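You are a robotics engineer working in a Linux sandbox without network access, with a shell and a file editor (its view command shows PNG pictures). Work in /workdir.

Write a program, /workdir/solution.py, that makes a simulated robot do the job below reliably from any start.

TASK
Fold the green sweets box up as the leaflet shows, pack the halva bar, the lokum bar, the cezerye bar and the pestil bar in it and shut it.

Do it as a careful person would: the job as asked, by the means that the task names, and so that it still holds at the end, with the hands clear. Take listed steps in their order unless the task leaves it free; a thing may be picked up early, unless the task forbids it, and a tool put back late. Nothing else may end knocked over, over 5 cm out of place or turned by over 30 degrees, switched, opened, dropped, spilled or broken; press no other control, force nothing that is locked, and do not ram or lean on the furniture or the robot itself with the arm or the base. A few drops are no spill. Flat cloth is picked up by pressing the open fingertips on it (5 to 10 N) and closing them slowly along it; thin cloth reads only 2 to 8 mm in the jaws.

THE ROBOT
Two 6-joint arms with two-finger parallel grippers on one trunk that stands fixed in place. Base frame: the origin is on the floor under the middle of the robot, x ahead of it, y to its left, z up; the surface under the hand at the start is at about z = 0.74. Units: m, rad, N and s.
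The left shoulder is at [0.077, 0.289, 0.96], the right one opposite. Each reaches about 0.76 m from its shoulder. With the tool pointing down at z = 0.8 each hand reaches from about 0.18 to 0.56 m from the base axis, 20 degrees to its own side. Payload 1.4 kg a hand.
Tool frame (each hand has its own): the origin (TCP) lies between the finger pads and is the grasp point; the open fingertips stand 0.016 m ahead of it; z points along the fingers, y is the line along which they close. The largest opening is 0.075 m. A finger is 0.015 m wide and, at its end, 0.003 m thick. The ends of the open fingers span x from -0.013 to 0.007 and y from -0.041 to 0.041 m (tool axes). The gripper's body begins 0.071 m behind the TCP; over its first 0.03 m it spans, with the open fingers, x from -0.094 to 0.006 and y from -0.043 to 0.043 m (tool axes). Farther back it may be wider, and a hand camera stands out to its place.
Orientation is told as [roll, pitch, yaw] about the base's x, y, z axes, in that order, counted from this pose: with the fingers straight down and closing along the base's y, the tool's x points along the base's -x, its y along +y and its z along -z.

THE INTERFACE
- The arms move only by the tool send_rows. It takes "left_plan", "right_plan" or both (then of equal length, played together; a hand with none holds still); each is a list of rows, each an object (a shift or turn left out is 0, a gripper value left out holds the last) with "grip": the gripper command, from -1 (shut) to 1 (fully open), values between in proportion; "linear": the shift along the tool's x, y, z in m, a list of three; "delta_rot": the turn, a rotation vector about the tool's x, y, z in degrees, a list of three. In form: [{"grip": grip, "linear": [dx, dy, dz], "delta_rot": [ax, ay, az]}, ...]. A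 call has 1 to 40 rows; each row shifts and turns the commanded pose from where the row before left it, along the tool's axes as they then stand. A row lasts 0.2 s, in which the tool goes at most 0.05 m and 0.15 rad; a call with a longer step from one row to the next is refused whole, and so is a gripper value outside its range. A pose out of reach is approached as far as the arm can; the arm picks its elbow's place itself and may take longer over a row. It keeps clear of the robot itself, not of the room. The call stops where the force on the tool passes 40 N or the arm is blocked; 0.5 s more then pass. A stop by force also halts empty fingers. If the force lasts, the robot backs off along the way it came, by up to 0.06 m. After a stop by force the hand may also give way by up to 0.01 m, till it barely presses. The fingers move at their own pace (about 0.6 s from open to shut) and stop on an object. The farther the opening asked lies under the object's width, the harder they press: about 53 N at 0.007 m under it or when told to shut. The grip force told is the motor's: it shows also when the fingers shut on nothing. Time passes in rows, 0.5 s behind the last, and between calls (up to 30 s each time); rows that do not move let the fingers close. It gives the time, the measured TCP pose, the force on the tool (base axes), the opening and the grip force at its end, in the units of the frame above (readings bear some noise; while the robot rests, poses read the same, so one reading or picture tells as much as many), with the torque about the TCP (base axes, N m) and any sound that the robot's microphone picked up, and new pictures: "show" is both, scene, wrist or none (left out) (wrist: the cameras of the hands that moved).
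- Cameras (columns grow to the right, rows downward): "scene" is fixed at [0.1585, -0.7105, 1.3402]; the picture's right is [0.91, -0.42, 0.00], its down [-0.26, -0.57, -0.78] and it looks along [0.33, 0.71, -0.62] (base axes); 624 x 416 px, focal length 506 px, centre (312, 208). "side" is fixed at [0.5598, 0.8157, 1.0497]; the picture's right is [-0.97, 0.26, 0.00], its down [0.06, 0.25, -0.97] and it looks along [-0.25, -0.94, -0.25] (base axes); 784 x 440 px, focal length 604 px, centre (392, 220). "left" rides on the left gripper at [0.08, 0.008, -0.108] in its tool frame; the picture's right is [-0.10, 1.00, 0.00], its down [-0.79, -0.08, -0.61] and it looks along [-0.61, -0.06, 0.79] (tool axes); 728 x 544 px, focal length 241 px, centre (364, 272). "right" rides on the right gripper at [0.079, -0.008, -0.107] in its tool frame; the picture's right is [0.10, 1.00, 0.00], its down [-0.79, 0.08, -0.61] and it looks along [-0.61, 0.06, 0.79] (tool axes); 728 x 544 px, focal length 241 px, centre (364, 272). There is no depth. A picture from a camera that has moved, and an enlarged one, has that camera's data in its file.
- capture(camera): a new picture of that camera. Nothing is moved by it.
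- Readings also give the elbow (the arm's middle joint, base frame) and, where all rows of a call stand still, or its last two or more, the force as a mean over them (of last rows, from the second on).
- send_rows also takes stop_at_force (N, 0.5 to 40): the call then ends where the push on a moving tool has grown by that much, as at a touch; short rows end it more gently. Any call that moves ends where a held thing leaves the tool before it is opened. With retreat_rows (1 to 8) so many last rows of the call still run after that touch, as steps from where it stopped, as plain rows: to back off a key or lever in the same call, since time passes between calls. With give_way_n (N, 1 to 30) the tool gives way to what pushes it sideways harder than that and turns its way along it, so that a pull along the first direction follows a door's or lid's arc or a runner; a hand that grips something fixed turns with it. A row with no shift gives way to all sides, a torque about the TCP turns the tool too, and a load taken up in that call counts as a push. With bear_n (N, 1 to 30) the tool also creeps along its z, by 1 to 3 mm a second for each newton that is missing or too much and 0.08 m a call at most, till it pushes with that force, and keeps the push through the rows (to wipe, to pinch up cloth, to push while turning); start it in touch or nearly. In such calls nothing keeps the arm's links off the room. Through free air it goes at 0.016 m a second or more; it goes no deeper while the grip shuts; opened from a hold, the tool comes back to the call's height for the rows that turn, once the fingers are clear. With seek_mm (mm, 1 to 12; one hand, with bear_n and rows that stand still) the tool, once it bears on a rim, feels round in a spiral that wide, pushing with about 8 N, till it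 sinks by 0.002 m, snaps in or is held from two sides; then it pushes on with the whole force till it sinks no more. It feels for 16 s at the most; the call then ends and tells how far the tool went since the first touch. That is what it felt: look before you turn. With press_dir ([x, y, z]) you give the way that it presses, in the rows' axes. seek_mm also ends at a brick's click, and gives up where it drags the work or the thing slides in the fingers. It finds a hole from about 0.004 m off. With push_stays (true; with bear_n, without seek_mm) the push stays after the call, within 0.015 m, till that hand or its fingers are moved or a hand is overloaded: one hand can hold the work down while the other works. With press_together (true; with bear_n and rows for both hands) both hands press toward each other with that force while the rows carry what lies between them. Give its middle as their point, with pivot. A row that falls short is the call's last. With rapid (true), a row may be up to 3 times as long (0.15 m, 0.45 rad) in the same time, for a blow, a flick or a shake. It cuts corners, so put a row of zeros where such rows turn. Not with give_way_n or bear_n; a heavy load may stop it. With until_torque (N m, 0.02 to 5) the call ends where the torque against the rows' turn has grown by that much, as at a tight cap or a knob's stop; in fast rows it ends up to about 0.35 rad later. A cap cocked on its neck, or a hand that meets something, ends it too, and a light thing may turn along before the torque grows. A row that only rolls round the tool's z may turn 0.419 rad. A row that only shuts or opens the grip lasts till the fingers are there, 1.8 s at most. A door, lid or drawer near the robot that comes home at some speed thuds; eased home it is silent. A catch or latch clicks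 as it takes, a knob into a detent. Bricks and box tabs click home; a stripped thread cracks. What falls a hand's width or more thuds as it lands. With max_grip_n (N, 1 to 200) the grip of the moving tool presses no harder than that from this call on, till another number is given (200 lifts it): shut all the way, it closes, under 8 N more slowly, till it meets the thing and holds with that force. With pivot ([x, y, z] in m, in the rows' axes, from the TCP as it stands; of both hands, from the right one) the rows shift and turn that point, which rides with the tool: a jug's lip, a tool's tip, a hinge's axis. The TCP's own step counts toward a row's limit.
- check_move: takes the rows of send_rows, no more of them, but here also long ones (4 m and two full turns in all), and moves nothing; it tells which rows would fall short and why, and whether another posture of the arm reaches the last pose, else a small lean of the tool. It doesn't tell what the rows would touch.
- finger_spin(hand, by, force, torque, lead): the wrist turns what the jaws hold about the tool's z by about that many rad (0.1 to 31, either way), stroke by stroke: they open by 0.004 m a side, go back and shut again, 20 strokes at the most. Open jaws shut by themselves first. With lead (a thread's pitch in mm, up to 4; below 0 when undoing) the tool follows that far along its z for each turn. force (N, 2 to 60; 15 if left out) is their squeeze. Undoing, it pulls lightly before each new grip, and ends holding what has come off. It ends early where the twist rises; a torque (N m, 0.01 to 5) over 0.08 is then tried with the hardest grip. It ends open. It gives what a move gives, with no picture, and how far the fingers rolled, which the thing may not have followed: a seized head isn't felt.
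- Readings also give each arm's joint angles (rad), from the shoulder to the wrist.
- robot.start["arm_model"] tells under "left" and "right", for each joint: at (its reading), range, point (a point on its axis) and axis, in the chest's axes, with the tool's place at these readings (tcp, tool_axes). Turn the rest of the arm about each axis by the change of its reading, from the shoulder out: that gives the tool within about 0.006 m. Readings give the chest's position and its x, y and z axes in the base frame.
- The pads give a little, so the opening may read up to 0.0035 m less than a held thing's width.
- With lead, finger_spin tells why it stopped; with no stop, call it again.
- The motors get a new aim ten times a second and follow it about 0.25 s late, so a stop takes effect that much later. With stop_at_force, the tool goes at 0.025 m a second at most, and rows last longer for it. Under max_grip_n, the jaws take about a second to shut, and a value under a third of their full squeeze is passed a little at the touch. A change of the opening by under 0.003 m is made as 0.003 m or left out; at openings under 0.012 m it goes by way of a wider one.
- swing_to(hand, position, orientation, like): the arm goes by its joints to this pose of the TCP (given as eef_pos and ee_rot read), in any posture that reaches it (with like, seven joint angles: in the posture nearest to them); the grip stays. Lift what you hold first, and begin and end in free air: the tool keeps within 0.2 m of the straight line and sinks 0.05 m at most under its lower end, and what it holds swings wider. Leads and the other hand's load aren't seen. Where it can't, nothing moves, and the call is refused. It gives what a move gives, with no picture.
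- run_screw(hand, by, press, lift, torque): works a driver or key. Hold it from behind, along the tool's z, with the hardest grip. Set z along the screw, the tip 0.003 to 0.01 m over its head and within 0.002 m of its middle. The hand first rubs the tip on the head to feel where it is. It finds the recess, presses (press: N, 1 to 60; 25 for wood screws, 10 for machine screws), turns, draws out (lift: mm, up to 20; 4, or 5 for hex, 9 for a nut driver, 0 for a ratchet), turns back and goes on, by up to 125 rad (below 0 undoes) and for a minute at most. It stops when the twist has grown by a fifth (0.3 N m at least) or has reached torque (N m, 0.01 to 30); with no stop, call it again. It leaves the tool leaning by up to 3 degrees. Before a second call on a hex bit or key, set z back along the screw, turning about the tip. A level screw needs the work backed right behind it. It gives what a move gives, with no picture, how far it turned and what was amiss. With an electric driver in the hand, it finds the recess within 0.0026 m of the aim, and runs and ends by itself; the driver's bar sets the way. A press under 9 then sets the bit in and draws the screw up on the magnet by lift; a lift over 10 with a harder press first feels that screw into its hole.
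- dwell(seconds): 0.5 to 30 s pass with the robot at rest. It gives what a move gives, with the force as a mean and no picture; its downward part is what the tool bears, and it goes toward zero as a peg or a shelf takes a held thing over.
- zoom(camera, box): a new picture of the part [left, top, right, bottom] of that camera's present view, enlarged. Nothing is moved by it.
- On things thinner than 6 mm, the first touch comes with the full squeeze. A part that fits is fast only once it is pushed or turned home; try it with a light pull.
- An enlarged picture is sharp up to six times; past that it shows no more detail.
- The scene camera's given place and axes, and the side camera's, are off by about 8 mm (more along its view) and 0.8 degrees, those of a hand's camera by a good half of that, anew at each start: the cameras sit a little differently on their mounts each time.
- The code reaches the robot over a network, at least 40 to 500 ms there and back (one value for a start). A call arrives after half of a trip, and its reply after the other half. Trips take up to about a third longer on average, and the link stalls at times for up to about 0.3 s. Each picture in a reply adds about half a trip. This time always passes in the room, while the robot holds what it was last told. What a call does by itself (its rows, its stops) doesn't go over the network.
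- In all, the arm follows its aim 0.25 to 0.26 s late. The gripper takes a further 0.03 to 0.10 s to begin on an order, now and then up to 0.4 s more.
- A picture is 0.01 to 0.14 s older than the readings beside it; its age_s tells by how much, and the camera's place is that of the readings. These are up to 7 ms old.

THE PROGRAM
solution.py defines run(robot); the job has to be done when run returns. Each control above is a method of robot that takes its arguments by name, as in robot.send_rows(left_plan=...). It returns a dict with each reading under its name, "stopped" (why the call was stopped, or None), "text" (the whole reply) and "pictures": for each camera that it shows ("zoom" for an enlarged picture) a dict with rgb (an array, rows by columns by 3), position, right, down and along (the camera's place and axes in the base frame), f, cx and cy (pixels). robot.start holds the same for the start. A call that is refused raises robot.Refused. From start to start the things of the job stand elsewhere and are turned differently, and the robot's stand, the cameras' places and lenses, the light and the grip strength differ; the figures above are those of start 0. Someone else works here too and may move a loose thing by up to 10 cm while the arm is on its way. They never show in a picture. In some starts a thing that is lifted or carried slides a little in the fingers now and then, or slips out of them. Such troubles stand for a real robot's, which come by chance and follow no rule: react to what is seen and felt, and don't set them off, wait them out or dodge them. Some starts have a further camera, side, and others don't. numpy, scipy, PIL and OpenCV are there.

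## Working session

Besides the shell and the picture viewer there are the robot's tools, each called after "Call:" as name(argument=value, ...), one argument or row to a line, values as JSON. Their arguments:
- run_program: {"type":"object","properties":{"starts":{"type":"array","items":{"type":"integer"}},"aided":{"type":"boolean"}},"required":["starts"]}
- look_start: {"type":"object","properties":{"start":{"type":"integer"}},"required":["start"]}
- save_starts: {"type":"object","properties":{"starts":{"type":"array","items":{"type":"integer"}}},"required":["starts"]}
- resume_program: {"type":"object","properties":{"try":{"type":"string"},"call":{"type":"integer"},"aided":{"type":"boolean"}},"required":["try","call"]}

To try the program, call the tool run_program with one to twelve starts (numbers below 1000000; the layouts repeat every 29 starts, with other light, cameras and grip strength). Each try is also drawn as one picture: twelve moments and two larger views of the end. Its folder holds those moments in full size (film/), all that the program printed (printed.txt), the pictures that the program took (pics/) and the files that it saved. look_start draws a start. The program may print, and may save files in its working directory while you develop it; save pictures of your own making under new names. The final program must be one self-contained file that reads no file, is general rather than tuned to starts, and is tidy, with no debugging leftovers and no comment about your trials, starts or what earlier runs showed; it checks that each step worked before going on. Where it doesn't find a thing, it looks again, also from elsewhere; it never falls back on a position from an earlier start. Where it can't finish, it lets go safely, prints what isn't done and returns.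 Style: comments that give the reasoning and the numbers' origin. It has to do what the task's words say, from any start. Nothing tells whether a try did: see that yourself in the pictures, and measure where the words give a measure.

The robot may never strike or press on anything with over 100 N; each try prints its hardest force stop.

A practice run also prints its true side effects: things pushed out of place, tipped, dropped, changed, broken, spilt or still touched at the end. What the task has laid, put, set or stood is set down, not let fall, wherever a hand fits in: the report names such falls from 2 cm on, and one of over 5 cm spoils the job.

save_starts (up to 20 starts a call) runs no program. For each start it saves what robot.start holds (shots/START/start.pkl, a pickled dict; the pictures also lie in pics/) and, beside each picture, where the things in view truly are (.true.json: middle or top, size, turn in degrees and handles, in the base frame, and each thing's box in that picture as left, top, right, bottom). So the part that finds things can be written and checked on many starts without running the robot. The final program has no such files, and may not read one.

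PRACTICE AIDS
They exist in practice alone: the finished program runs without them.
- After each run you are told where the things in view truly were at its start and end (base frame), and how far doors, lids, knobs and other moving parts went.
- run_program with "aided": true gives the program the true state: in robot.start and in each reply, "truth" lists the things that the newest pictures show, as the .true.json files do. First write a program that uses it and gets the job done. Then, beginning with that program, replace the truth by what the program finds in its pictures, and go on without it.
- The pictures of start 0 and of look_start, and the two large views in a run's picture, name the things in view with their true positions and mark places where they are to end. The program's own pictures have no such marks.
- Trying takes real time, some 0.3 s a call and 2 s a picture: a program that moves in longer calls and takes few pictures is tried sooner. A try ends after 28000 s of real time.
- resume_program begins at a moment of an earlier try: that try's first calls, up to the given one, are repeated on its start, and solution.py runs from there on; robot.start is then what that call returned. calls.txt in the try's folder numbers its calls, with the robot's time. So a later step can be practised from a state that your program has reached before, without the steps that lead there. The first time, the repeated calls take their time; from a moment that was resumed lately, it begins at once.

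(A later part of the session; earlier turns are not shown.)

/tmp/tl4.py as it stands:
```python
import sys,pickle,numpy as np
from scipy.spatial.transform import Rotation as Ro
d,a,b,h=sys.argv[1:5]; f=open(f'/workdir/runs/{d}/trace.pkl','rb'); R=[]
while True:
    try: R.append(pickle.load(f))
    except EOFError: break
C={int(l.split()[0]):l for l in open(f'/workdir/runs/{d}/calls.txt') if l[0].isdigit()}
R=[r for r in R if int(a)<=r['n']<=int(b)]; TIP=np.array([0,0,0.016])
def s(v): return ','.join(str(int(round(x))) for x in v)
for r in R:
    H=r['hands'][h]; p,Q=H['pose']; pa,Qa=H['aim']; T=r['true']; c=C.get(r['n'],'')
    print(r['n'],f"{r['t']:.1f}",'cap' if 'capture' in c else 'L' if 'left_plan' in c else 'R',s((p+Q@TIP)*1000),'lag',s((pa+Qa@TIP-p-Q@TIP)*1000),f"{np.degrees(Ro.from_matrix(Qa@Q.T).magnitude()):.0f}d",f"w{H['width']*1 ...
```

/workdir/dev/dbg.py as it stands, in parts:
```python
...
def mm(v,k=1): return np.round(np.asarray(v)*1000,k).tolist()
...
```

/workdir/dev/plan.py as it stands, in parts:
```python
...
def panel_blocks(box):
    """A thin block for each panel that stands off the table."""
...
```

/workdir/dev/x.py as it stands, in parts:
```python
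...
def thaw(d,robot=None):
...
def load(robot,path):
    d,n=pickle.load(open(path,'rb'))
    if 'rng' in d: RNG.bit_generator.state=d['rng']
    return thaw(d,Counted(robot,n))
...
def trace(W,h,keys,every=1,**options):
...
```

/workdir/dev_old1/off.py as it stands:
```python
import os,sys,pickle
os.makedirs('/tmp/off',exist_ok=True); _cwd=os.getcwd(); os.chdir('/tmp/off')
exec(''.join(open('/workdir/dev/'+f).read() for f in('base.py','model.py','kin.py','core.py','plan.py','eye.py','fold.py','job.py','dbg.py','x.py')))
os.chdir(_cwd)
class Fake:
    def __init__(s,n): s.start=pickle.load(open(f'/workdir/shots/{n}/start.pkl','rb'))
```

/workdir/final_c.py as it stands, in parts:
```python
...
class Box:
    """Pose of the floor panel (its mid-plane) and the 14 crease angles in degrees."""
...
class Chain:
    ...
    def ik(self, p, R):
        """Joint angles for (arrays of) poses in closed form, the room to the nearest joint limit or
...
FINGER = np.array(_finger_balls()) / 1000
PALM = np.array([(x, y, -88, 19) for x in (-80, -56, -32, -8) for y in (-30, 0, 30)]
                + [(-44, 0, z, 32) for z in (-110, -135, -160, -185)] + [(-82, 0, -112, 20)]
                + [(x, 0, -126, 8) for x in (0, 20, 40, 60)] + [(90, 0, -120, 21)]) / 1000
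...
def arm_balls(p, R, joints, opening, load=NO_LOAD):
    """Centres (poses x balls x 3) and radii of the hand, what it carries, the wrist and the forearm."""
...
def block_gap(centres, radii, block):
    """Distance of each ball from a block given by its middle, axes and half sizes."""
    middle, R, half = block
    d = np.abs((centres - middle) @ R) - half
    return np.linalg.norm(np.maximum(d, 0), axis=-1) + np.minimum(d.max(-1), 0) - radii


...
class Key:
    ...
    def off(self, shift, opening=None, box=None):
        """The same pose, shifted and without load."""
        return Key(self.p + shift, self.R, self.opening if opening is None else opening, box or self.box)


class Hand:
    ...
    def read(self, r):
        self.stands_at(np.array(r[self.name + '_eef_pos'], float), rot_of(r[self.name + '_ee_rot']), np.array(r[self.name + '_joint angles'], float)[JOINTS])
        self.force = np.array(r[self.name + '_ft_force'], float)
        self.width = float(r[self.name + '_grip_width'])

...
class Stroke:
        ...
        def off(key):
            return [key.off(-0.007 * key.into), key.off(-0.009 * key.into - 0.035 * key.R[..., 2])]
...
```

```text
truly, parts that move: green sweets box left front ear turns from 90 (shut) to 0 (open) degrees: -0 at the start, -33.2 to 155.3 on the way, 89.6 at the end; green sweets box wall top turns from 90 (shut) to 0 (open) degrees: -0 at the start, -0 to 93.3 on the way, 89.3 at the end; green sweets box inner wall turns from 90 (shut) to 0 (open) degrees: 0 at the start, -0.1 to 125 on the way, 89.8 at the end; green sweets box front wall turns from 90 (shut) to 0 (open) degrees: -0 at the start, -0.1 to 90.7 on the way, 89.3 at the end; green sweets box left side turns from 90 (shut) to 0 (open) degrees: 0 at the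 start, 0 to 146.1 on the way, 90 at the end; green sweets box left back ear turns from 90 (shut) to 0 (open) degrees: 0 at the start, -33.1 to 163.9 on the way, 89.4 at the end; green sweets box left lid wing turns from 90 (shut) to 0 (open) degrees: 0 at the start, 0 to 159.1 on the way, 89.6 at the end; green sweets box right front ear turns from 90 (shut) to 0 (open) degrees: -0 at the start, -8.1 to 157.3 on the way, 89.6 at the end
{'side- edge': 1, 'side-': 2, 'side+ edge': 1, 'side+': 1, 'fear+': 1, 'fear-': 2, 'bear+': 1, 'bear-': 2, 'side+ upright': 1, 'side- upright': 1, 'inner edge': 1, 'front': 1, 'roll': 1, 'flap edge': 1, 'flap': 2, 'wing+ edge': 1, 'wing+': 1, 'wing- edge': 1, 'wing-': 2, 'halva': 2, 'lokum': 2, 'cezerye': 1, 'pestil': 1, 'lift': 1, 'raise': 1, 'shut': 1}

start 1051: the program ran to its end; ended at 1965 s after 1361 calls; force stops 0; side effects: none; picture: runs/112_start1051/film.png
truly, at the start (base frame, m): green sweets box middle [0.394, -0.186, 0.741], turned 9.0 degrees; halva bar middle [0.297, 0.228, 0.749], turned 61.0 degrees; green sweets box inside top [0.394, -0.184, 0.743], turned 9.0 degrees; lokum bar middle [0.627, 0.201, 0.749], turned -118.0 degrees; cezerye bar middle [0.319, -0.429, 0.749], turned -13.0 degrees; pestil bar middle [0.487, -0.405, 0.749], turned -77.0 degrees; green sweets box left front ear middle [0.291, -0.295, 0.741], turned to -0.0 degrees (shut 90.0, open 0.0); green sweets box left lid wing middle [0.259, -0.029, 0.741], turned to 0.0 degrees (shut 90.0, open 0.0); green sweets box left side middle [0.276, -0.205, 0.741], turned to 0.0 degrees (shut 90.0, open 0.0); green sweets box lid flap middle [0.354, 0.064, 0.741], turned to 0.0 degrees (shut 90.0, open 0.0); green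 sweets box front wall middle [0.408, -0.274, 0.741], turned to -0.0 degrees (shut 90.0, open 0.0); green sweets box lid middle [0.367, -0.015, 0.741], turned to -0.0 degrees (shut 90.0, open 0.0); green sweets box wall top middle [0.412, -0.299, 0.741], turned to -0.0 degrees (shut 90.0, open 0.0); green sweets box inner wall middle [0.416, -0.324, 0.741], turned to 0.0 degrees (shut 90.0, open 0.0); green sweets box left back ear middle [0.263, -0.117, 0.741], turned to 0.0 degrees (shut 90.0, open 0.0); green sweets box back wall middle [0.38, -0.098, 0.741], turned to -0.0 degrees (shut 90.0, open 0.0)
truly, at the end (base frame, m): green sweets box middle [0.344, -0.08, 0.741], turned -50.0 degrees; green sweets box inside top [0.345, -0.079, 0.743], turned -50.0 degrees; pestil bar middle [0.316, -0.058, 0.752], turned 29.0 degrees; green sweets box right front ear middle [0.34, -0.173, 0.764], turned to 89.6 degrees (shut 90.0, open 0.0); green sweets box wall top middle [0.295, -0.121, 0.787], turned to 90.6 degrees (shut 90.0, open 0.0); green sweets box front wall middle [0.293, -0.123, 0.764], turned to 89.3 degrees (shut 90.0, open 0.0); green sweets box lid flap middle [0.302, -0.115, 0.77], turned to 87.4 degrees (shut 90.0, open 0.0); green sweets box inner wall middle [0.298, -0.118, 0.764], turned to 88.5 degrees (shut 90.0, open 0.0); green sweets box right lid wing middle [0.406, -0.147, 0.771], turned to 92.7 degrees (shut 90.0, open 0.0); green sweets box right side middle [0.406, -0.154, 0.764], turned to 89.5 degrees (shut 90.0, open 0.0); green sweets box lid middle [0.35, -0.075, 0.787], turned to 92.0 degrees (shut 90.0, open 0.0); green sweets box right back ear middle [0.439, -0.093, 0.764], turned to 89.3 degrees (shut 90.0, open 0.0); green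 sweets box back wall middle [0.396, -0.036, 0.764], turned to 87.1 degrees (shut 90.0, open 0.0); green sweets box left back ear middle [0.347, 0.016, 0.764], turned to 89.5 degrees (shut 90.0, open 0.0); green sweets box left lid wing middle [0.288, -0.007, 0.771], turned to 90.1 degrees (shut 90.0, open 0.0); green sweets box left side middle [0.282, -0.006, 0.764], turned to 89.5 degrees (shut 90.0, open 0.0)
truly, parts that move: green sweets box left front ear turns from 90 (shut) to 0 (open) degrees: -0 at the start, -17.3 to 158.7 on the way, 89.6 at the end; green sweets box left lid wing turns from 90 (shut) to 0 (open) degrees: 0 at the start, 0 to 163.3 on the way, 90.1 at the end; green sweets box left side turns from 90 (shut) to 0 (open) degrees: 0 at the start, 0 to 138.8 on the way, 89.5 at the end; green sweets box lid flap turns from 90 (shut) to 0 (open) degrees: 0 at the start, 0 to 138 on the way, 87.4 at the end; green sweets box front wall turns from 90 (shut) to 0 (open) degrees: -0 at the start, -0.5 to 92.3 on the way, 89.3 at the end; green sweets box lid turns from 90 (shut) to 0 (open) degrees: -0 at the start, -0.2 to 92.5 on the way, 92 at the end; green sweets box wall top turns from 90 (shut) to 0 (open) degrees: -0 at the start, -0 to 93.8 on the way, 90.6 at the end; green sweets box inner wall turns from 90 (shut) to 0 (open) degrees: 0 at the start, 0 to 124.6 on the way, 88.5 at the end
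{'side- edge': 1, 'side-': 2, 'side+ edge': 1, 'side+': 1, 'fear+': 1, 'fear-': 1, 'bear+': 2, 'bear-': 1, 'side+ upright': 1, 'side- upright': 1, 'inner edge': 1, 'front': 1, 'roll': 1, 'flap edge': 1, 'flap': 1, 'wing+ edge': 1, 'wing+': 1, 'wing- edge': 1, 'wing-': 2, 'halva': 1, 'lokum': 2, 'halva back': 3, 'cezerye': 1, 'pestil': 1, 'pestil back': 3, 'lift': 1, 'raise': 1, 'shut': 1}

start 1052: the program ran to its end; ended at 2174 s after 1308 calls; force stops 0; side effects: none; picture: runs/112_start1052/film.png
truly, at the start (base frame, m): green sweets box middle [0.271, 0.104, 0.741], turned 28.0 degrees; halva bar middle [0.246, 0.457, 0.749], turned -128.0 degrees; green sweets box inside top [0.27, 0.106, 0.743], turned 28.0 degrees; lokum bar middle [0.309, 0.372, 0.749], turned -176.0 degrees; cezerye bar middle [0.217, -0.242, 0.749], turned -153.0 degrees; pestil bar middle [0.392, -0.223, 0.749], turned -116.0 degrees; green sweets box wall top middle [0.326, 0.003, 0.741], turned to -0.0 degrees (shut 90.0, open 0.0); green sweets box front wall middle [0.313, 0.026, 0.741], turned to -0.0 degrees (shut 90.0, open 0.0); green sweets box inner wall middle [0.338, -0.019, 0.741], turned to -0.0 degrees (shut 90.0, open 0.0); green sweets box left front ear middle [0.21, -0.033, 0.741], turned to -0.0 degrees (shut 90.0, open 0.0); green sweets box left side middle [0.166, 0.048, 0.741], turned to 0.0 degrees (shut 90.0, open 0.0); green sweets box right lid wing middle [0.282, 0.311, 0.741], turned to 0.0 degrees (shut 90.0, open 0.0); green sweets box right front ear middle [0.419, 0.08, 0.741], turned to -0.0 degrees (shut 90.0, open 0.0); green sweets box lid middle [0.188, 0.257, 0.741], turned to -0.0 degrees (shut 90.0, open 0.0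); green sweets box right back ear middle [0.333, 0.239, 0.741], turned to 0.0 degrees (shut 90.0, open 0.0); green sweets box back wall middle [0.228, 0.183, 0.741], turned to -0.0 degrees (shut 90.0, open 0.0)
truly, at the end (base frame, m): green sweets box middle [0.411, 0.091, 0.741], turned 13.0 degrees; green sweets box inside top [0.411, 0.093, 0.743], turned 13.0 degrees; pestil bar middle [0.351, 0.084, 0.752], turned -78.0 degrees; green sweets box back wall middle [0.396, 0.157, 0.764], turned to 87.7 degrees (shut 90.0, open 0.0); green sweets box lid middle [0.41, 0.098, 0.783], turned to 95.3 degrees (shut 90.0, open 0.0); green sweets box left lid wing middle [0.32, 0.076, 0.766], turned to 90.3 degrees (shut 90.0, open 0.0); green sweets box left side middle [0.317, 0.07, 0.764], turned to 89.7 degrees (shut 90.0, open 0.0); green sweets box right lid wing middle [0.499, 0.116, 0.766], turned to 92.6 degrees (shut 90.0, open 0.0); green sweets box right side middle [0.505, 0.112, 0.764], turned to 89.7 degrees (shut 90.0, open 0.0); green sweets box wall top middle [0.425, 0.029, 0.786], turned to 92.1 degrees (shut 90.0, open 0.0); green sweets box lid flap middle [0.423, 0.037, 0.762], turned to 84.3 degrees (shut 90.0, open 0.0); green sweets box inner wall middle [0.424, 0.033, 0.764], turned to 87.0 degrees (shut 90.0, open 0.0); green sweets box front wall middle [0.426, 0.026, 0.764], turned to 89.4 degrees (shut 90.0, open 0.0); green sweets box right front ear middle [0.491, 0.044, 0.764], turned to 89.6 degrees (shut 90.0, open 0.0); leaflet middle [0.667, 0.138, 0.873], turned -100.0 degrees
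truly, parts that move: green sweets box wall top turns from 90 (shut) to 0 (open) degrees: -0 at the start, -0 to 97.6 on the way, 92.1 at the end; green sweets box front wall turns from 90 (shut) to 0 (open) degrees: -0 at the start, -0.1 to 91.1 on the way, 89.4 at the end; green sweets box inner wall turns from 90 (shut) to 0 (open) degrees: -0 at the start, -0 to 110.1 on the way, 87 at the end; green sweets box left front ear turns from 90 (shut) to 0 (open) degrees: -0 at the start, -14 to 157.8 on the way, 89.6 at the end; green sweets box left side turns from 90 (shut) to 0 (open) degrees: 0 at the start, 0 to 139.1 on the way, 89.7 at the end; green sweets box right lid wing turns from 90 (shut) to 0 (open) degrees: 0 at the start, 0 to 165.6 on the way, 92.6 at the end; green sweets box right front ear turns from 90 (shut) to 0 (open) degrees: -0 at the start, -52.1 to 156.2 on the way, 89.6 at the end; green sweets box lid turns from 90 (shut) to 0 (open) degrees: -0 at the start, -1.3 to 95.3 on the way, 95.3 at the end
{'side+ edge': 1, 'side+': 2, 'side- edge': 1, 'side-': 2, 'fear+': 1, 'fear-': 1, 'bear+': 1, 'bear-': 1, 'side+ upright': 1, 'side- upright': 1, 'inner edge': 1, 'front': 1, 'roll': 2, 'flap edge': 2, 'flap': 1, 'wing+ edge': 1, 'wing+': 2, 'wing- edge': 1, 'wing-': 2, 'halva': 1, 'lokum': 1, 'cezerye': 2, 'pestil': 1, 'lift': 1, 'raise': 1, 'shut': 1}

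start 1053: the program ran to its end; ended at 2053 s after 1404 calls; force stops 0; side effects: none; picture: runs/112_start1053/film.png
truly, at the start (base frame, m): green sweets box middle [0.361, -0.109, 0.741], turned -140.0 degrees; halva bar middle [0.289, 0.234, 0.749], turned -108.0 degrees; green sweets box inside top [0.362, -0.11, 0.743], turned -140.0 degrees; lokum bar middle [0.635, 0.156, 0.749], turned -15.0 degrees; cezerye bar middle [0.299, -0.319, 0.749], turned -2.0 degrees; pestil bar middle [0.474, -0.473, 0.749], turned 10.0 degrees; green sweets box inner wall middle [0.271, -0.001, 0.741], turned to 0.0 degrees (shut 90.0, open 0.0); green sweets box wall top middle [0.287, -0.021, 0.741], turned to -0.0 degrees (shut 90.0, open 0.0); green sweets box front wall middle [0.304, -0.04, 0.741], turned to -0.0 degrees (shut 90.0, open 0.0); green sweets box left front ear middle [0.393, 0.038, 0.741], turned to -0.0 degrees (shut 90.0, open 0.0); green sweets box right front ear middle [0.211, -0.115, 0.741], turned to -0.0 degrees (shut 90.0, open 0.0); green sweets box right back ear middle [0.327, -0.253, 0.741], turned to 0.0 degrees (shut 90.0, open 0.0); green sweets box right side middle [0.27, -0.185, 0.741], turned to 0.0 degrees (shut 90.0, open 0.0); green sweets box back wall middle [0.419, -0.177, 0.741], turned to -0.0 degrees (shut 90.0, open 0.0); green sweets box right lid wing middle [0.391, -0.313, 0.741], turned to 0.0 degrees (shut 90.0, open 0.0); green sweets box left side middle [0.452, -0.032, 0.741], turned to 0.0 degrees (shut 90.0, open 0.0)
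truly, at the end (base frame, m): green sweets box middle [0.355, -0.015, 0.741], turned -28.0 degrees; green sweets box wall top middle [0.325, -0.071, 0.787], turned to 88.9 degrees (shut 90.0, open 0.0); green sweets box front wall middle [0.323, -0.074, 0.764], turned to 89.3 degrees (shut 90.0, open 0.0); green sweets box inner wall middle [0.326, -0.068, 0.765], turned to 90.2 degrees (shut 90.0, open 0.0); green sweets box lid flap middle [0.329, -0.063, 0.762], turned to 83.9 degrees (shut 90.0, open 0.0); green sweets box left back ear middle [0.322, 0.075, 0.764], turned to 89.4 degrees (shut 90.0, open 0.0); green sweets box right side middle [0.44, -0.06, 0.764], turned to 89.7 degrees (shut 90.0, open 0.0); green sweets box right lid wing middle [0.438, -0.054, 0.766], turned to 90.3 degrees (shut 90.0, open 0.0); green sweets box left lid wing middle [0.276, 0.033, 0.766], turned to 89.9 degrees (shut 90.0, open 0.0); green sweets box left side middle [0.269, 0.031, 0.764], turned to 89.8 degrees (shut 90.0, open 0.0); green sweets box lid middle [0.358, -0.009, 0.783], turned to 95.7 degrees (shut 90.0, open 0.0); green sweets box back wall middle [0.387, 0.045, 0.764], turned to 87.4 degrees (shut 90.0, open 0.0)
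truly, parts that move: green sweets box inner wall turns from 90 (shut) to 0 (open) degrees: 0 at the start, 0 to 126.3 on the way, 90.2 at the end; green sweets box wall top turns from 90 (shut) to 0 (open) degrees: -0 at the start, -0 to 91.2 on the way, 88.9 at the end; green sweets box front wall turns from 90 (shut) to 0 (open) degrees: -0 at the start, -0.1 to 90.7 on the way, 89.3 at the end; green sweets box left front ear turns from 90 (shut) to 0 (open) degrees: -0 at the start, -36.8 to 157.8 on the way, 89.6 at the end; green sweets box right front ear turns from 90 (shut) to 0 (open) degrees: -0 at the start, -20.6 to 157.8 on the way, 89.6 at the end; green sweets box right back ear turns from 90 (shut) to 0 (open) degrees: 0 at the start, -20.5 to 157.3 on the way, 89.2 at the end; green sweets box right side turns from 90 (shut) to 0 (open) degrees: 0 at the start, 0 to 140.3 on the way, 89.7 at the end; green sweets box back wall turns from 90 (shut) to 0 (open) degrees: -0 at the start, -0.1 to 90.6 on the way, 87.4 at the end
{'side- edge': 1, 'side-': 2, 'side+ edge': 1, 'side+': 3, 'fear+': 2, 'fear-': 1, 'bear+': 2, 'bear-': 1, 'side+ upright': 1, 'inner edge': 1, 'side- upright': 1, 'front': 1, 'curl': 1, 'roll': 1, 'flap edge': 1, 'flap': 2, 'wing+ edge': 1, 'wing+': 3, 'wing- edge': 1, 'wing-': 2, 'halva': 1, 'lokum': 1, 'cezerye': 1, 'pestil': 1, 'lift': 1, 'raise': 1, 'shut': 1, 'press': 1}

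start 1054: the program ran to its end; ended at 2307 s after 1302 calls; force stops 0; side effects: none; picture: runs/112_start1054/film.png
truly, at the start (base frame, m): green sweets box middle [0.274, -0.087, 0.741], turned 8.0 degrees; halva bar middle [0.289, 0.244, 0.749], turned 74.0 degrees; green sweets box inside top [0.274, -0.086, 0.743], turned 8.0 degrees; lokum bar middle [0.488, 0.239, 0.749], turned -68.0 degrees; cezerye bar middle [0.249, -0.402, 0.749], turned -151.0 degrees; pestil bar middle [0.36, -0.46, 0.749], turned -68.0 degrees; green sweets box back wall middle [0.262, 0.001, 0.741], turned to -0.0 degrees (shut 90.0, open 0.0); green sweets box lid middle [0.25, 0.084, 0.741], turned to -0.0 degrees (shut 90.0, open 0.0); green sweets box right back ear middle [0.38, 0.017, 0.741], turned to 0.0 degrees (shut 90.0, open 0.0); green sweets box right lid wing middle [0.358, 0.102, 0.741], turned to 0.0 degrees (shut 90.0, open 0.0); green sweets box lid flap middle [0.239, 0.163, 0.741], turned to 0.0 degrees (shut 90.0, open 0.0); green sweets box left lid wing middle [0.142, 0.072, 0.741], turned to 0.0 degrees (shut 90.0, open 0.0); green sweets box left back ear middle [0.144, -0.016, 0.741], turned to 0.0 degrees (shut 90.0, open 0.0); green sweets box inner wall middle [0.293, -0.227, 0.741], turned to 0.0 degrees (shut 90.0, open 0.0); green sweets box right side middle [0.392, -0.071, 0.741], turned to 0.0 degrees (shut 90.0, open 0.0); green sweets box wall top middle [0.29, -0.201, 0.741], turned to -0.0 degrees (shut 90.0, open 0.0)
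truly, at the end (base frame, m): green sweets box middle [0.372, -0.083, 0.741], turned -28.0 degrees; green sweets box inside top [0.373, -0.082, 0.743], turned -28.0 degrees; green sweets box wall top middle [0.342, -0.139, 0.787], turned to 86.5 degrees (shut 90.0, open 0.0); green sweets box front wall middle [0.34, -0.142, 0.764], turned to 89.3 degrees (shut 90.0, open 0.0); green sweets box right front ear middle [0.402, -0.171, 0.764], turned to 89.6 degrees (shut 90.0, open 0.0); green sweets box lid flap middle [0.346, -0.132, 0.77], turned to 87.2 degrees (shut 90.0, open 0.0); green sweets box inner wall middle [0.344, -0.136, 0.765], turned to 92.6 degrees (shut 90.0, open 0.0); green sweets box lid middle [0.375, -0.077, 0.787], turned to 92.2 degrees (shut 90.0, open 0.0); green sweets box right lid wing middle [0.454, -0.122, 0.77], turned to 92.9 degrees (shut 90.0, open 0.0); green sweets box right side middle [0.457, -0.129, 0.764], turned to 89.5 degrees (shut 90.0, open 0.0); green sweets box left lid wing middle [0.293, -0.036, 0.77], turned to 89.4 degrees (shut 90.0, open 0.0); green sweets box left side middle [0.287, -0.037, 0.764], turned to 89.5 degrees (shut 90.0, open 0.0); green sweets box back wall middle [0.404, -0.023, 0.764], turned to 87.1 degrees (shut 90.0, open 0.0); green sweets box left back ear middle [0.339, 0.006, 0.764], turned to 89.3 degrees (shut 90.0, open 0.0); leaflet middle [0.654, -0.137, 0.873], turned -91.0 degrees
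truly, parts that move: green sweets box back wall turns from 90 (shut) to 0 (open) degrees: -0 at the start, -0.6 to 90.6 on the way, 87.1 at the end; green sweets box lid turns from 90 (shut) to 0 (open) degrees: -0 at the start, -0 to 92.5 on the way, 92.2 at the end; green sweets box right back ear turns from 90 (shut) to 0 (open) degrees: 0 at the start, -16 to 155 on the way, 89.3 at the end; green sweets box right lid wing turns from 90 (shut) to 0 (open) degrees: 0 at the start, 0 to 163.6 on the way, 92.9 at the end; green sweets box lid flap turns from 90 (shut) to 0 (open) degrees: 0 at the start, 0 to 128.7 on the way, 87.2 at the end; green sweets box left lid wing turns from 90 (shut) to 0 (open) degrees: 0 at the start, 0 to 165.9 on the way, 89.4 at the end; green sweets box left back ear turns from 90 (shut) to 0 (open) degrees: 0 at the start, -13.5 to 159.6 on the way, 89.3 at the end; green sweets box inner wall turns from 90 (shut) to 0 (open) degrees: 0 at the start, 0 to 124.1 on the way, 92.6 at the end
{'side+ edge': 1, 'side+': 2, 'side- edge': 1, 'side-': 2, 'fear+': 1, 'fear-': 1, 'bear+': 1, 'bear-': 1, 'side- upright': 1, 'inner edge': 1, 'front': 1, 'roll': 1, 'seat': 1, 'flap edge': 2, 'flap': 1, 'wing+ edge': 1, 'wing+': 1, 'wing- edge': 1, 'wing-': 2, 'halva': 1, 'halva back': 1, 'lokum': 1, 'cezerye': 1, 'pestil': 1, 'lift': 1, 'raise': 1, 'shut': 1}
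```

```bash
cd /workdir; grep -n "STOP\|REFUSED\|SHORT" runs/112_start1043/log.txt | cut -c1-200; n=$(grep -n "STEP halva #1" runs/112_start1043/log.txt | cut -d: -f1); sed -n "$n,\$p" runs/112_start1043/log.txt | grep -v "^look" | sed -E 's/front [0-9]+ top [0-9]+ inner [0-9]+ //; s/side\+ .* wing- -?[0-9]+//' | cut -c1-170 | head -120
```

```text
130:STOP stopped in row 2 (right hand): the held thing left the tool; the comma [[-2.4, 1.7, 1.3], [0.1, -0.5, 1.5]]
342:STOP stopped in row 4 (right hand): the force on the tool passed its limit  [[0.5, 0.1, -0.8], [-0.3, -0.3, 0.4]]
STEP halva #1 call 1240 t 2143 real 3259 cpu 219
READY left 150 0.63
PACK halva -20 left -48 0 0 0.068
  near [-7.0, 5.0, 0.0] 1 0.84
  grip 31.9 6.7
  grip 31.9 5.6
  SCAN ('flap',) [72.] [66.] 14 8
  SEARCH same 0.57 0.57
  now [546.0, -40.0] -4 flap 71 
STEP lokum #1 call 1278 t 2219 real 3349 cpu 228
READY left 525 0.31
PACK lokum -60 left -32 0 0 0.068
  near [22.0, 2.0, 0.0] -7 0.95
out of reach left [0.673 0.293 0.793] -0.013
out of reach left [0.677 0.294 0.787] -0.098
out of reach left [0.673 0.293 0.793] -0.012
out of reach left [0.677 0.294 0.787] -0.098
out of reach left [0.677 0.294 0.787] -0.098
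out of reach left [0.677 0.294 0.787] -0.098
out of reach left [0.675 0.293 0.769] -0.014
out of reach left [0.677 0.294 0.762] -0.041
out of reach left [0.676 0.293 0.767] -0.022
out of reach left [0.677 0.294 0.762] -0.041
out of reach left [0.677 0.293 0.768] -0.023
out of reach left [0.677 0.294 0.762] -0.041
out of reach left [0.675 0.293 0.766] -0.012
out of reach left [0.677 0.294 0.762] -0.041
  grip 32.1 5.7
out of reach left [0.676 0.294 0.781] -0.073
out of reach left [0.677 0.294 0.782] -0.082
out of reach left [0.674 0.294 0.786] -0.088
out of reach left [0.676 0.294 0.794] -0.119
out of reach left [0.677 0.294 0.802] -0.16
  grip 31.9 5.1
  SEARCH same 0.6 0.6
  now [545.0, -38.0] -4 flap 68  h8
STEP cezerye #1 call 1319 t 2292 real 3433 cpu 236
READY right 300 0.74
PACK cezerye 20 right -40 0 0 0.068
  near [-11.0, 32.0, 0.0] -1 0.7
  laid [[-186.0, -137.0], [-155.0, -216.0]]
TROUBLE the cezerye bar has moved
  SEARCH same 0.55 0.55
  now [544.0, -39.0] -4 flap 66  h8 l0
STEP cezerye #2 call 1329 t 2321 real 3462 cpu 244
READY right 270 0.58
PACK cezerye 20 right -40 0 0 0.068
  near [11.0, -26.0, 0.0] 4 0.63
  grip 31.9 5.4
  SEARCH same 0.61 0.61
  grip 31.9 5.6
  SEARCH same 0.58 0.58
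  now [544.0, -40.0] -4 flap 66  h10 l0
STEP pestil #1 call 1360 t 2384 real 3535 cpu 252
SLIDE -9 [ -0.053  -0.014 -31.274]
READY right 59 1.12
  now [490.0, -55.0] -34 flap 67  h10 l0 c6
READY right 840 0.91
PACK pestil 60 right -16 0 0 0.068
  near [-6.0, -0.0, 0.0] 0 0.81
STOP stopped in row 4 (right hand): the force on the tool passed its limit  [[0.5, 0.1, -0.8], [-0.3, -0.3, 0.4]]
  grip 0.0 0.0
TROUBLE the pestil bar is not in the jaws
RESYNC left True [-0.0, 1.0, 0.0] 0.4
  after [-1.0, -0.0, -1.0] 0.3
RESYNC right True [-12.0, 1.0, -6.0] 2.1
  after [-1.0, 0.0, -2.0] 0.6
  SEARCH same 0.64 0.64
  now [496.0, -49.0] -40 flap 67  h10 l0 c6
STEP pestil #2 call 1412 t 2469 real 3638 cpu 261
  SEARCH same 0.65 0.65
  now [497.0, -49.0] -40 flap 68  h10 l0 c6
  bar pestil [528.0, -216.0] 0.45
  laid [[93.0, -128.0], [169.0, -91.0]]
READY right 843 0.53
PACK pestil 60 right -16 18 0 0.068
  near [-7.0, -2.0, 0.0] 3 0.74
  grip 31.9 6.0
  grip 31.9 6.3
  SCAN ('wing-',) [83.] [90.] 10 0
  SCAN ('wing-',) [83.] [90.] 10 4
  SEARCH same 0.65 0.64
  now [497.0, -49.0] -39 flap 69  h10 l0 c6
STEP lift #1 call 1451 t 2537 real 3719 cpu 272
READY left 195 0.9
  SEARCH same 0.67 0.67
  SEARCH same 0.68 0.67
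  SEARCH same 0.68 0.68
  now [497.0, -48.0] -38 back 23 lid 4 flap 67  h10 l0 c6 p0
STEP raise #1 call 1484 t 2597 real 3809 cpu 279
READY left 910 0.7
  SEARCH moved 0.9 0.9
  SEARCH same 0.65 0.65
  now [503.0, -44.0] -39 back 46 lid 21 flap 69  h10 l0 c6 p0
STEP pestil back #1 call 1527 t 2678 real 3938 cpu 287
READY right 476 1.07
  SEARCH same 0.68 0.68
  SEARCH same 0.62 0.62
  now [503.0, -44.0] -39 back 47 lid 20 flap 70  h10 l0 c6 p0
STEP pestil back #2 call 1545 t 2707 real 3972 cpu 289
READY right 313 1.03
  SEARCH same 0.66 0.65
  SEARCH same 0.59 0.59
  now [503.0, -44.0] -39 back 47 lid 20 flap 70  h10 l0 c6 p0
STEP pestil back #3 call 1558 t 2727 real 3993 cpu 291
READY left 477 0.91
  SEARCH same 0.62 0.62
  now [503.0, -44.0] -39 back 47 lid 20 flap 71  h10 l0 c6 p0
STEP shut #1 call 1572 t 2752 real 4016 cpu 293
READY left 1662 0.77
TROUBLE no clear way
  SEARCH same 0.65 0.65
  now [502.0, -42.0] -39 back 47 lid 19 flap 73  h10 l0 c6 p0
STEP pestil back #4 call 1579 t 2772 real 4038 cpu 301
READY left 454 0.82
  SEARCH same 0.67 0.67
  now [502.0, -43.0] -39 back 47 lid 19 flap 71  h10 l0 c14 p0
STEP shut #2 call 1592 t 2796 real 4060 cpu 303
READY left 1923 0.73
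TUCK 180
```

```bash
cd /workdir && n=$(grep -n "STEP halva #1" runs/112_start1051/log.txt | cut -d: -f1); sed -n "$n,\$p" runs/112_start1051/log.txt | grep -v "^look" | sed -E 's/front [0-9]+ top [0-9]+ inner [0-9]+ //; s/side\+ .* wing- -?[0-9]+//' | cut -c1-170 | head -70; for d in runs/112_*; do echo -n "$(grep -c RESYNC $d/log.txt)/$(grep -c 'RESYNC.*False' $d/log.txt)/$(grep -c 'REFUSED\|STOP swing' $d/log.txt) "; done
```

```text
STEP halva #1 call 828 t 1178 real 1963 cpu 131
READY right 660 0.72
PACK halva 60 right -24 0 0 0.068
  near [6.0, 11.0, 0.0] -1 0.88
  grip 31.7 7.6
  grip 31.7 7.1
  now [386.0, -206.0] -38 flap 74 
STEP lokum #1 call 870 t 1245 real 2046 cpu 139
SLIDE -0.38 [ 0.038  0.077 -1.963]
READY right 63 1.18
  now [424.0, -131.0] -40 flap 76  h-4
READY left 707 0.23
PACK lokum None left -40 -18 0 0.068
  near [1.0, 9.0, 0.0] 1 0.94
  grip 32.2 5.1
  grip 32.0 3.3
  now [424.0, -131.0] -40 flap 75  h-6
  match 0.93
  laid [[-268.0, 182.0], [-183.0, 180.0]]
STEP lokum #2 call 929 t 1334 real 2157 cpu 151
READY right 1486 0.59
PACK lokum 20 right 16 0 14 0.068
  near [-2.0, 1.0, 0.0] 0 0.93
  grip 34.8 5.5
  grip 33.0 2.9
STOP stopped in row 5 (right hand): the held thing left the tool; the comma [[-0.3, 0.3, -0.4], [-1.1, -0.5, 0.8]]
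  now [424.0, -131.0] -40 flap 74  h-8
STEP halva back #1 call 966 t 1394 real 2234 cpu 161
READY right 133 1.18
RESYNC right True [-1.0, -1.0, -3.0] 0.6
  after [2.0, 0.0, 4.0] 0.5
  SEARCH same 0.63 0.58
  SEARCH same 0.68 0.69
  now [424.0, -132.0] -40 flap 73  h-8 l2
STEP halva back #2 call 982 t 1415 real 2262 cpu 163
READY right 310 1.15
  now [424.0, -132.0] -40 flap 74  h20 l2
STEP cezerye #1 call 996 t 1433 real 2283 cpu 165
READY right 990 1.14
PACK cezerye -20 right -8 0 0 0.068
RESYNC left True [2.0, 1.0, -0.0] 0.2
  after [0.0, 0.0, 1.0] 0.1
  near [1.0, -2.0, 0.0] -1 0.84
  grip 32.0 6.3
  grip 31.7 5.7
  now [424.0, -132.0] -40 flap 74  h20 l2
STEP bear+ #2 call 1033 t 1487 real 2349 cpu 172
SLIDE 0.54 [-0.072  0.057 -4.28 ]
READY right 63 1.19
  now [356.0, -73.0] -44 flap 74  h22 l2 c6
READY right 1532 0.58
  SEARCH same 0.69 0.68
  SCAN ('flap',) [75.] [69.] 15 1
  SCAN ('wing+',) [93.] [81.] 31 -89
  SCAN ('wing-',) [93.] [105.] 21 36
  SEARCH moved 0.72 0.72
  now [361.0, -82.0] -52 flap 75  h22 l0 c8
STEP pestil #1 call 1096 t 1597 real 2541 cpu 219
READY right 1170 1.04
PACK pestil -60 right 0 0 0 0.068
  near [2.0, 2.0, 0.0] -1 0.85
  grip 32.0 6.2
  grip 32.0 6.0
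  now [361.0, -82.0] -52 flap 75  h-18 l2 c12
  match 0.73
  laid [[-84.0, -29.0], [-79.0, 56.0]]
STEP halva back #3 call 1134 t 1661 real 2629 cpu 225
READY left 476 1.07
  now [361.0, -82.0] -52 flap 75  h6 l0 c10 p18
STEP pestil back #1 call 1149 t 1683 real 2657 cpu 227
5/1/0 5/0/0 4/0/0 3/0/0 8/0/2 6/0/0 4/0/0 4/1/0 8/3/0 9/4/0 2/0/0 1/0/0 
```

```bash
cd /workdir && python3 /tmp/tl4.py 112_start1043 1380 1410 right; ls runs/112_start1043/pics | awk -F_ '$1>=1380 && $1<=1452' | grep png | tr '\n' ' '; ls runs/112_start1043/ runs/112_start1043/film | grep -v "pkl" | tr '\n' ' '; grep -n "REFUSED\|STOP swing" -B3 -A3 runs/112_start1047/log.txt | cut -c1-200; sed -n 1386,1402p runs/112_start1043/calls.txt
```

```text
1384 2426.4 R 413,1,820 lag 0,0,-2 0d w33 | box 494,-58
1385 2428.7 R 413,1,821 lag -1,0,-3 0d w69 | box 494,-58
1386 2432.5 R 529,-196,803 lag 2,1,3 0d w69 | box 494,-58
1388 2435.4 R 529,-193,793 lag -2,-2,-7 1d w68 | box 494,-58
1389 2436.9 R 529,-192,790 lag -4,-3,-19 1d w68 | box 494,-58
1390 2438.1 R 530,-193,790 lag -4,-2,-18 1d w68 | box 494,-58
1391 2439.4 R 529,-192,789 lag -4,-3,-17 1d w68 | box 494,-58
1392 2440.7 R 529,-193,789 lag -4,-3,-16 1d w68 | box 494,-58
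1393 2442.3 R 529,-192,785 lag -5,-3,-35 2d w68 | box 494,-58
1394 2443.6 R 529,-193,785 lag -3,-3,-37 2d w68 | box 494,-58
1395 2444.8 R 529,-192,784 lag -3,-3,-37 2d w68 | box 494,-58
1396 2446.0 R 529,-192,784 lag -3,-3,-37 2d w68 | box 494,-58
1397 2447.2 R 529,-192,783 lag -3,-3,-36 2d w68 | box 494,-58
1398 2452.5 R 549,-187,747 lag -21,-8,4 5d w0 | box 500,-52
1399 2454.0 R 548,-188,744 lag 0,1,3 1d w0 | box 500,-52
1400 2455.7 R 547,-188,754 lag 1,1,6 1d w0 | box 500,-52
1401 2457.2 R 528,-201,764 lag 17,14,18 4d w0 | box 500,-52
1402 2458.7 R 542,-188,796 lag -1,2,0 0d w0 | box 500,-52
1403 2460.3 R 542,-188,796 lag 0,2,0 1d w0 | box 500,-52
1404 2461.4 R 542,-188,796 lag 0,2,0 1d w0 | box 500,-52
1405 2462.6 R 542,-188,796 lag -1,2,0 0d w0 | box 500,-52
1406 2466.7 R 292,-297,908 lag 12,-2,6 2d w0 | box 500,-52
1407 2467.8 R 302,-298,912 lag -1,-1,1 0d w0 | box 500,-52
1408 2469.0 R 302,-299,913 lag -2,0,1 0d w0 | box 500,-52
1391_right.png 1403_left.png 1404_right.png 1405_scene.png 1406_side.png 1409_right.png 1426_left.png 1427_right.png 1428_scene.png 1429_side.png 1433_right.png runs/112_start1043/: calls.txt film film.png log.txt pics printed.txt solution.py  runs/112_start1043/film: 00_0s.png 01_273s.png 02_781s.png 03_1361s.png 04_1693s.png 05_2101s.png 06_2385s.png 07_2598s.png 08_2753s.png 09_2905s.png 10_3033s.png 11_3178s.png 183-PACK halva None left 32 0 0 0.068
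184-SHORT ["ch, approached as far as the arm can: row 9 (row 9: the arm would meet the robot's body; short by 0.013 m and 0.087 rad)"]
185-RESYNC left True [11.0, 1.0, 6.0] 5.0
186:REFUSED it found no way there; nothing moved
187-  after [11.0, 1.0, 6.0] 5.0
188-  near [-3.0, 2.0, 0.0] -2 0.48
189-  grip 32.0 4.7
--
222-PACK cezerye None right 32 0 0 0.068
223-SHORT [", approached as far as the arm can: row 15 (row 15: the arm would meet the robot's body; short by 0.005 m and 0.052 rad)"]
224-RESYNC right True [11.0, -6.0, 7.0] 8.1
225:REFUSED it found no way there; nothing moved
226-  after [11.0, -6.0, 7.0] 8.1
227-  near [8.0, 4.0, 0.0] 2 0.64
228-  grip 32.2 4.3
1386 2432.5 s send_rows
1387 2432.8 s capture
1388 2435.4 s send_rows
1389 2436.9 s send_rows
1390 2438.1 s send_rows
1391 2439.4 s send_rows
1392 2440.7 s send_rows
1393 2442.3 s send_rows
1394 2443.6 s send_rows
1395 2444.8 s send_rows
1396 2446.0 s send_rows
1397 2447.2 s send_rows
1398 2452.5 s send_rows
1399 2454.0 s send_rows
1400 2455.7 s send_rows
1401 2457.2 s send_rows
1402 2458.7 s send_rows
```

```bash
cd /workdir && python3 - <<'EOF'
import cv2,numpy as np,glob
d='runs/112_start1043/pics/'
fs=sorted(glob.glob(d+'13[89]*_s*.png'))+[d+'1391_right.png',d+'1405_scene.png']
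print(fs)
ims=[cv2.resize(cv2.imread(f),(728,500)) for f in fs[-4:]]
cv2.imwrite('tmp_v1.png',np.vstack([np.hstack(ims[:2]),np.hstack(ims[2:])]))
import pickle
f=open('/workdir/runs/112_start1043/trace.pkl','rb'); R=[]
while True:
    try: R.append(pickle.load(f))
    except EOFError: break
for r in R:
    if 1386<=r['n']<=1401: print(r['n'],r['hands']['right']['force'],r['true'] and r['true'][3])
EOF
cat > /tmp/c1.py <<'EOF'
exec(open('/workdir/dev/off.py').read())
f=open('/workdir/runs/112_start1043/trace.pkl','rb'); R_=[]
while True:
    try: R_.append(pickle.load(f))
    except EOFError: break
fs=sorted(glob.glob('/workdir/runs/112_start1043/look_13[78]*.pkl')); print(fs)
W=thaw(pickle.load(open(fs[-1],'rb'))[0]); H=W.hands['right']
print(W.things['pestil'][0],W.box.pos,W.box.yaw)
for r in R_:
    if r['n'] in (1386,1388,1389,1393,1397):
      for what in 'pose','aim':
        p,R=r['hands']['right'][what]
        c,rad=arm_balls(p[None],R[None],H.chain.ik(p[None],R[None])[2],0.068)
        T=Box(r['true'][0],r['true'][1],W.box.ang)
        out=[]
        for box in W.box,T:
            g={n:block_gap(c,rad,b)[0] for n,b in {**panel_blocks(box),**W.things}.items()}
            out.append([(n,mm(g[n].min(),0),int(g[n].argmin())) for n in sorted(g,key=lambda n:g[n].min())[:2]])
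        print(r['n'],what,out, round(T.yaw),R[:,2].round(2),R[:,0].round(2))
print(len(FINGER),len(PALM))
EOF
python3 /tmp/c1.py
```

```text
['runs/112_start1043/pics/1391_right.png', 'runs/112_start1043/pics/1405_scene.png']
['/workdir/runs/112_start1043/look_1380.pkl']
[ 0.54359616 -0.19817771  0.7495    ] [ 0.49153112 -0.05320643  0.74294921] -34.53839935317453
1386 pose [[('top', 12.0, 2), ('side+', 13.0, 2)], [('top', 13.0, 2), ('inner', 15.0, 2)]] -35 [ 0.26 -0.08 -0.96] [-0.93  0.25 -0.27]
1386 aim [[('top', 16.0, 2), ('side+', 17.0, 2)], [('top', 17.0, 2), ('inner', 18.0, 2)]] -35 [ 0.26 -0.07 -0.96] [-0.93  0.25 -0.27]
1388 pose [[('top', 3.0, 2), ('side+', 4.0, 2)], [('top', 5.0, 2), ('inner', 6.0, 2)]] -35 [ 0.27 -0.06 -0.96] [-0.93  0.26 -0.27]
1388 aim [[('top', -2.0, 5), ('side+', -1.0, 1)], [('top', -2.0, 2), ('inner', -2.0, 2)]] -35 [ 0.27 -0.07 -0.96] [-0.93  0.25 -0.27]
1389 pose [[('top', 0.0, 2), ('inner', 2.0, 2)], [('top', 2.0, 2), ('inner', 3.0, 2)]] -35 [ 0.28 -0.06 -0.96] [-0.93  0.25 -0.28]
1389 aim [[('front', -3.0, 13), ('fear+', -3.0, 8)], [('fear+', -3.0, 9), ('top', -3.0, 13)]] -35 [ 0.26 -0.07 -0.96] [-0.93  0.25 -0.27]
1393 pose [[('side+', -2.0, 1), ('inner', -1.0, 2)], [('inner', -1.0, 2), ('top', 0.0, 2)]] -35 [ 0.29 -0.05 -0.96] [-0.92  0.25 -0.29]
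1393 aim [[('fear+', -5.0, 16), ('inner', -5.0, 20)], [('fear+', -5.0, 21), ('side+', -5.0, 15)]] -35 [ 0.26 -0.07 -0.96] [-0.93  0.25 -0.27]
1397 pose [[('top', -3.0, 5), ('side+', -3.0, 1)], [('side+', -1.0, 0), ('inner', -1.0, 2)]] -35 [ 0.29 -0.05 -0.96] [-0.92  0.26 -0.3 ]
1397 aim [[('top', -7.0, 26), ('inner', -5.0, 20)], [('top', -5.0, 26), ('inner', -5.0, 21)]] -35 [ 0.27 -0.07 -0.96] [-0.93  0.25 -0.28]
40 22Traceback (most recent call last):
  File "<stdin>", line 6, in <module>
    return _nx.concatenate(arrs, 1, dtype=dtype, casting=casting)
           ~~~~~~~~~~~~~~~^^^^^^^^^^^^^^^^^^^^^^^^^^^^^^^^^^^^^^^
ValueError: need at least one array to concatenate
```

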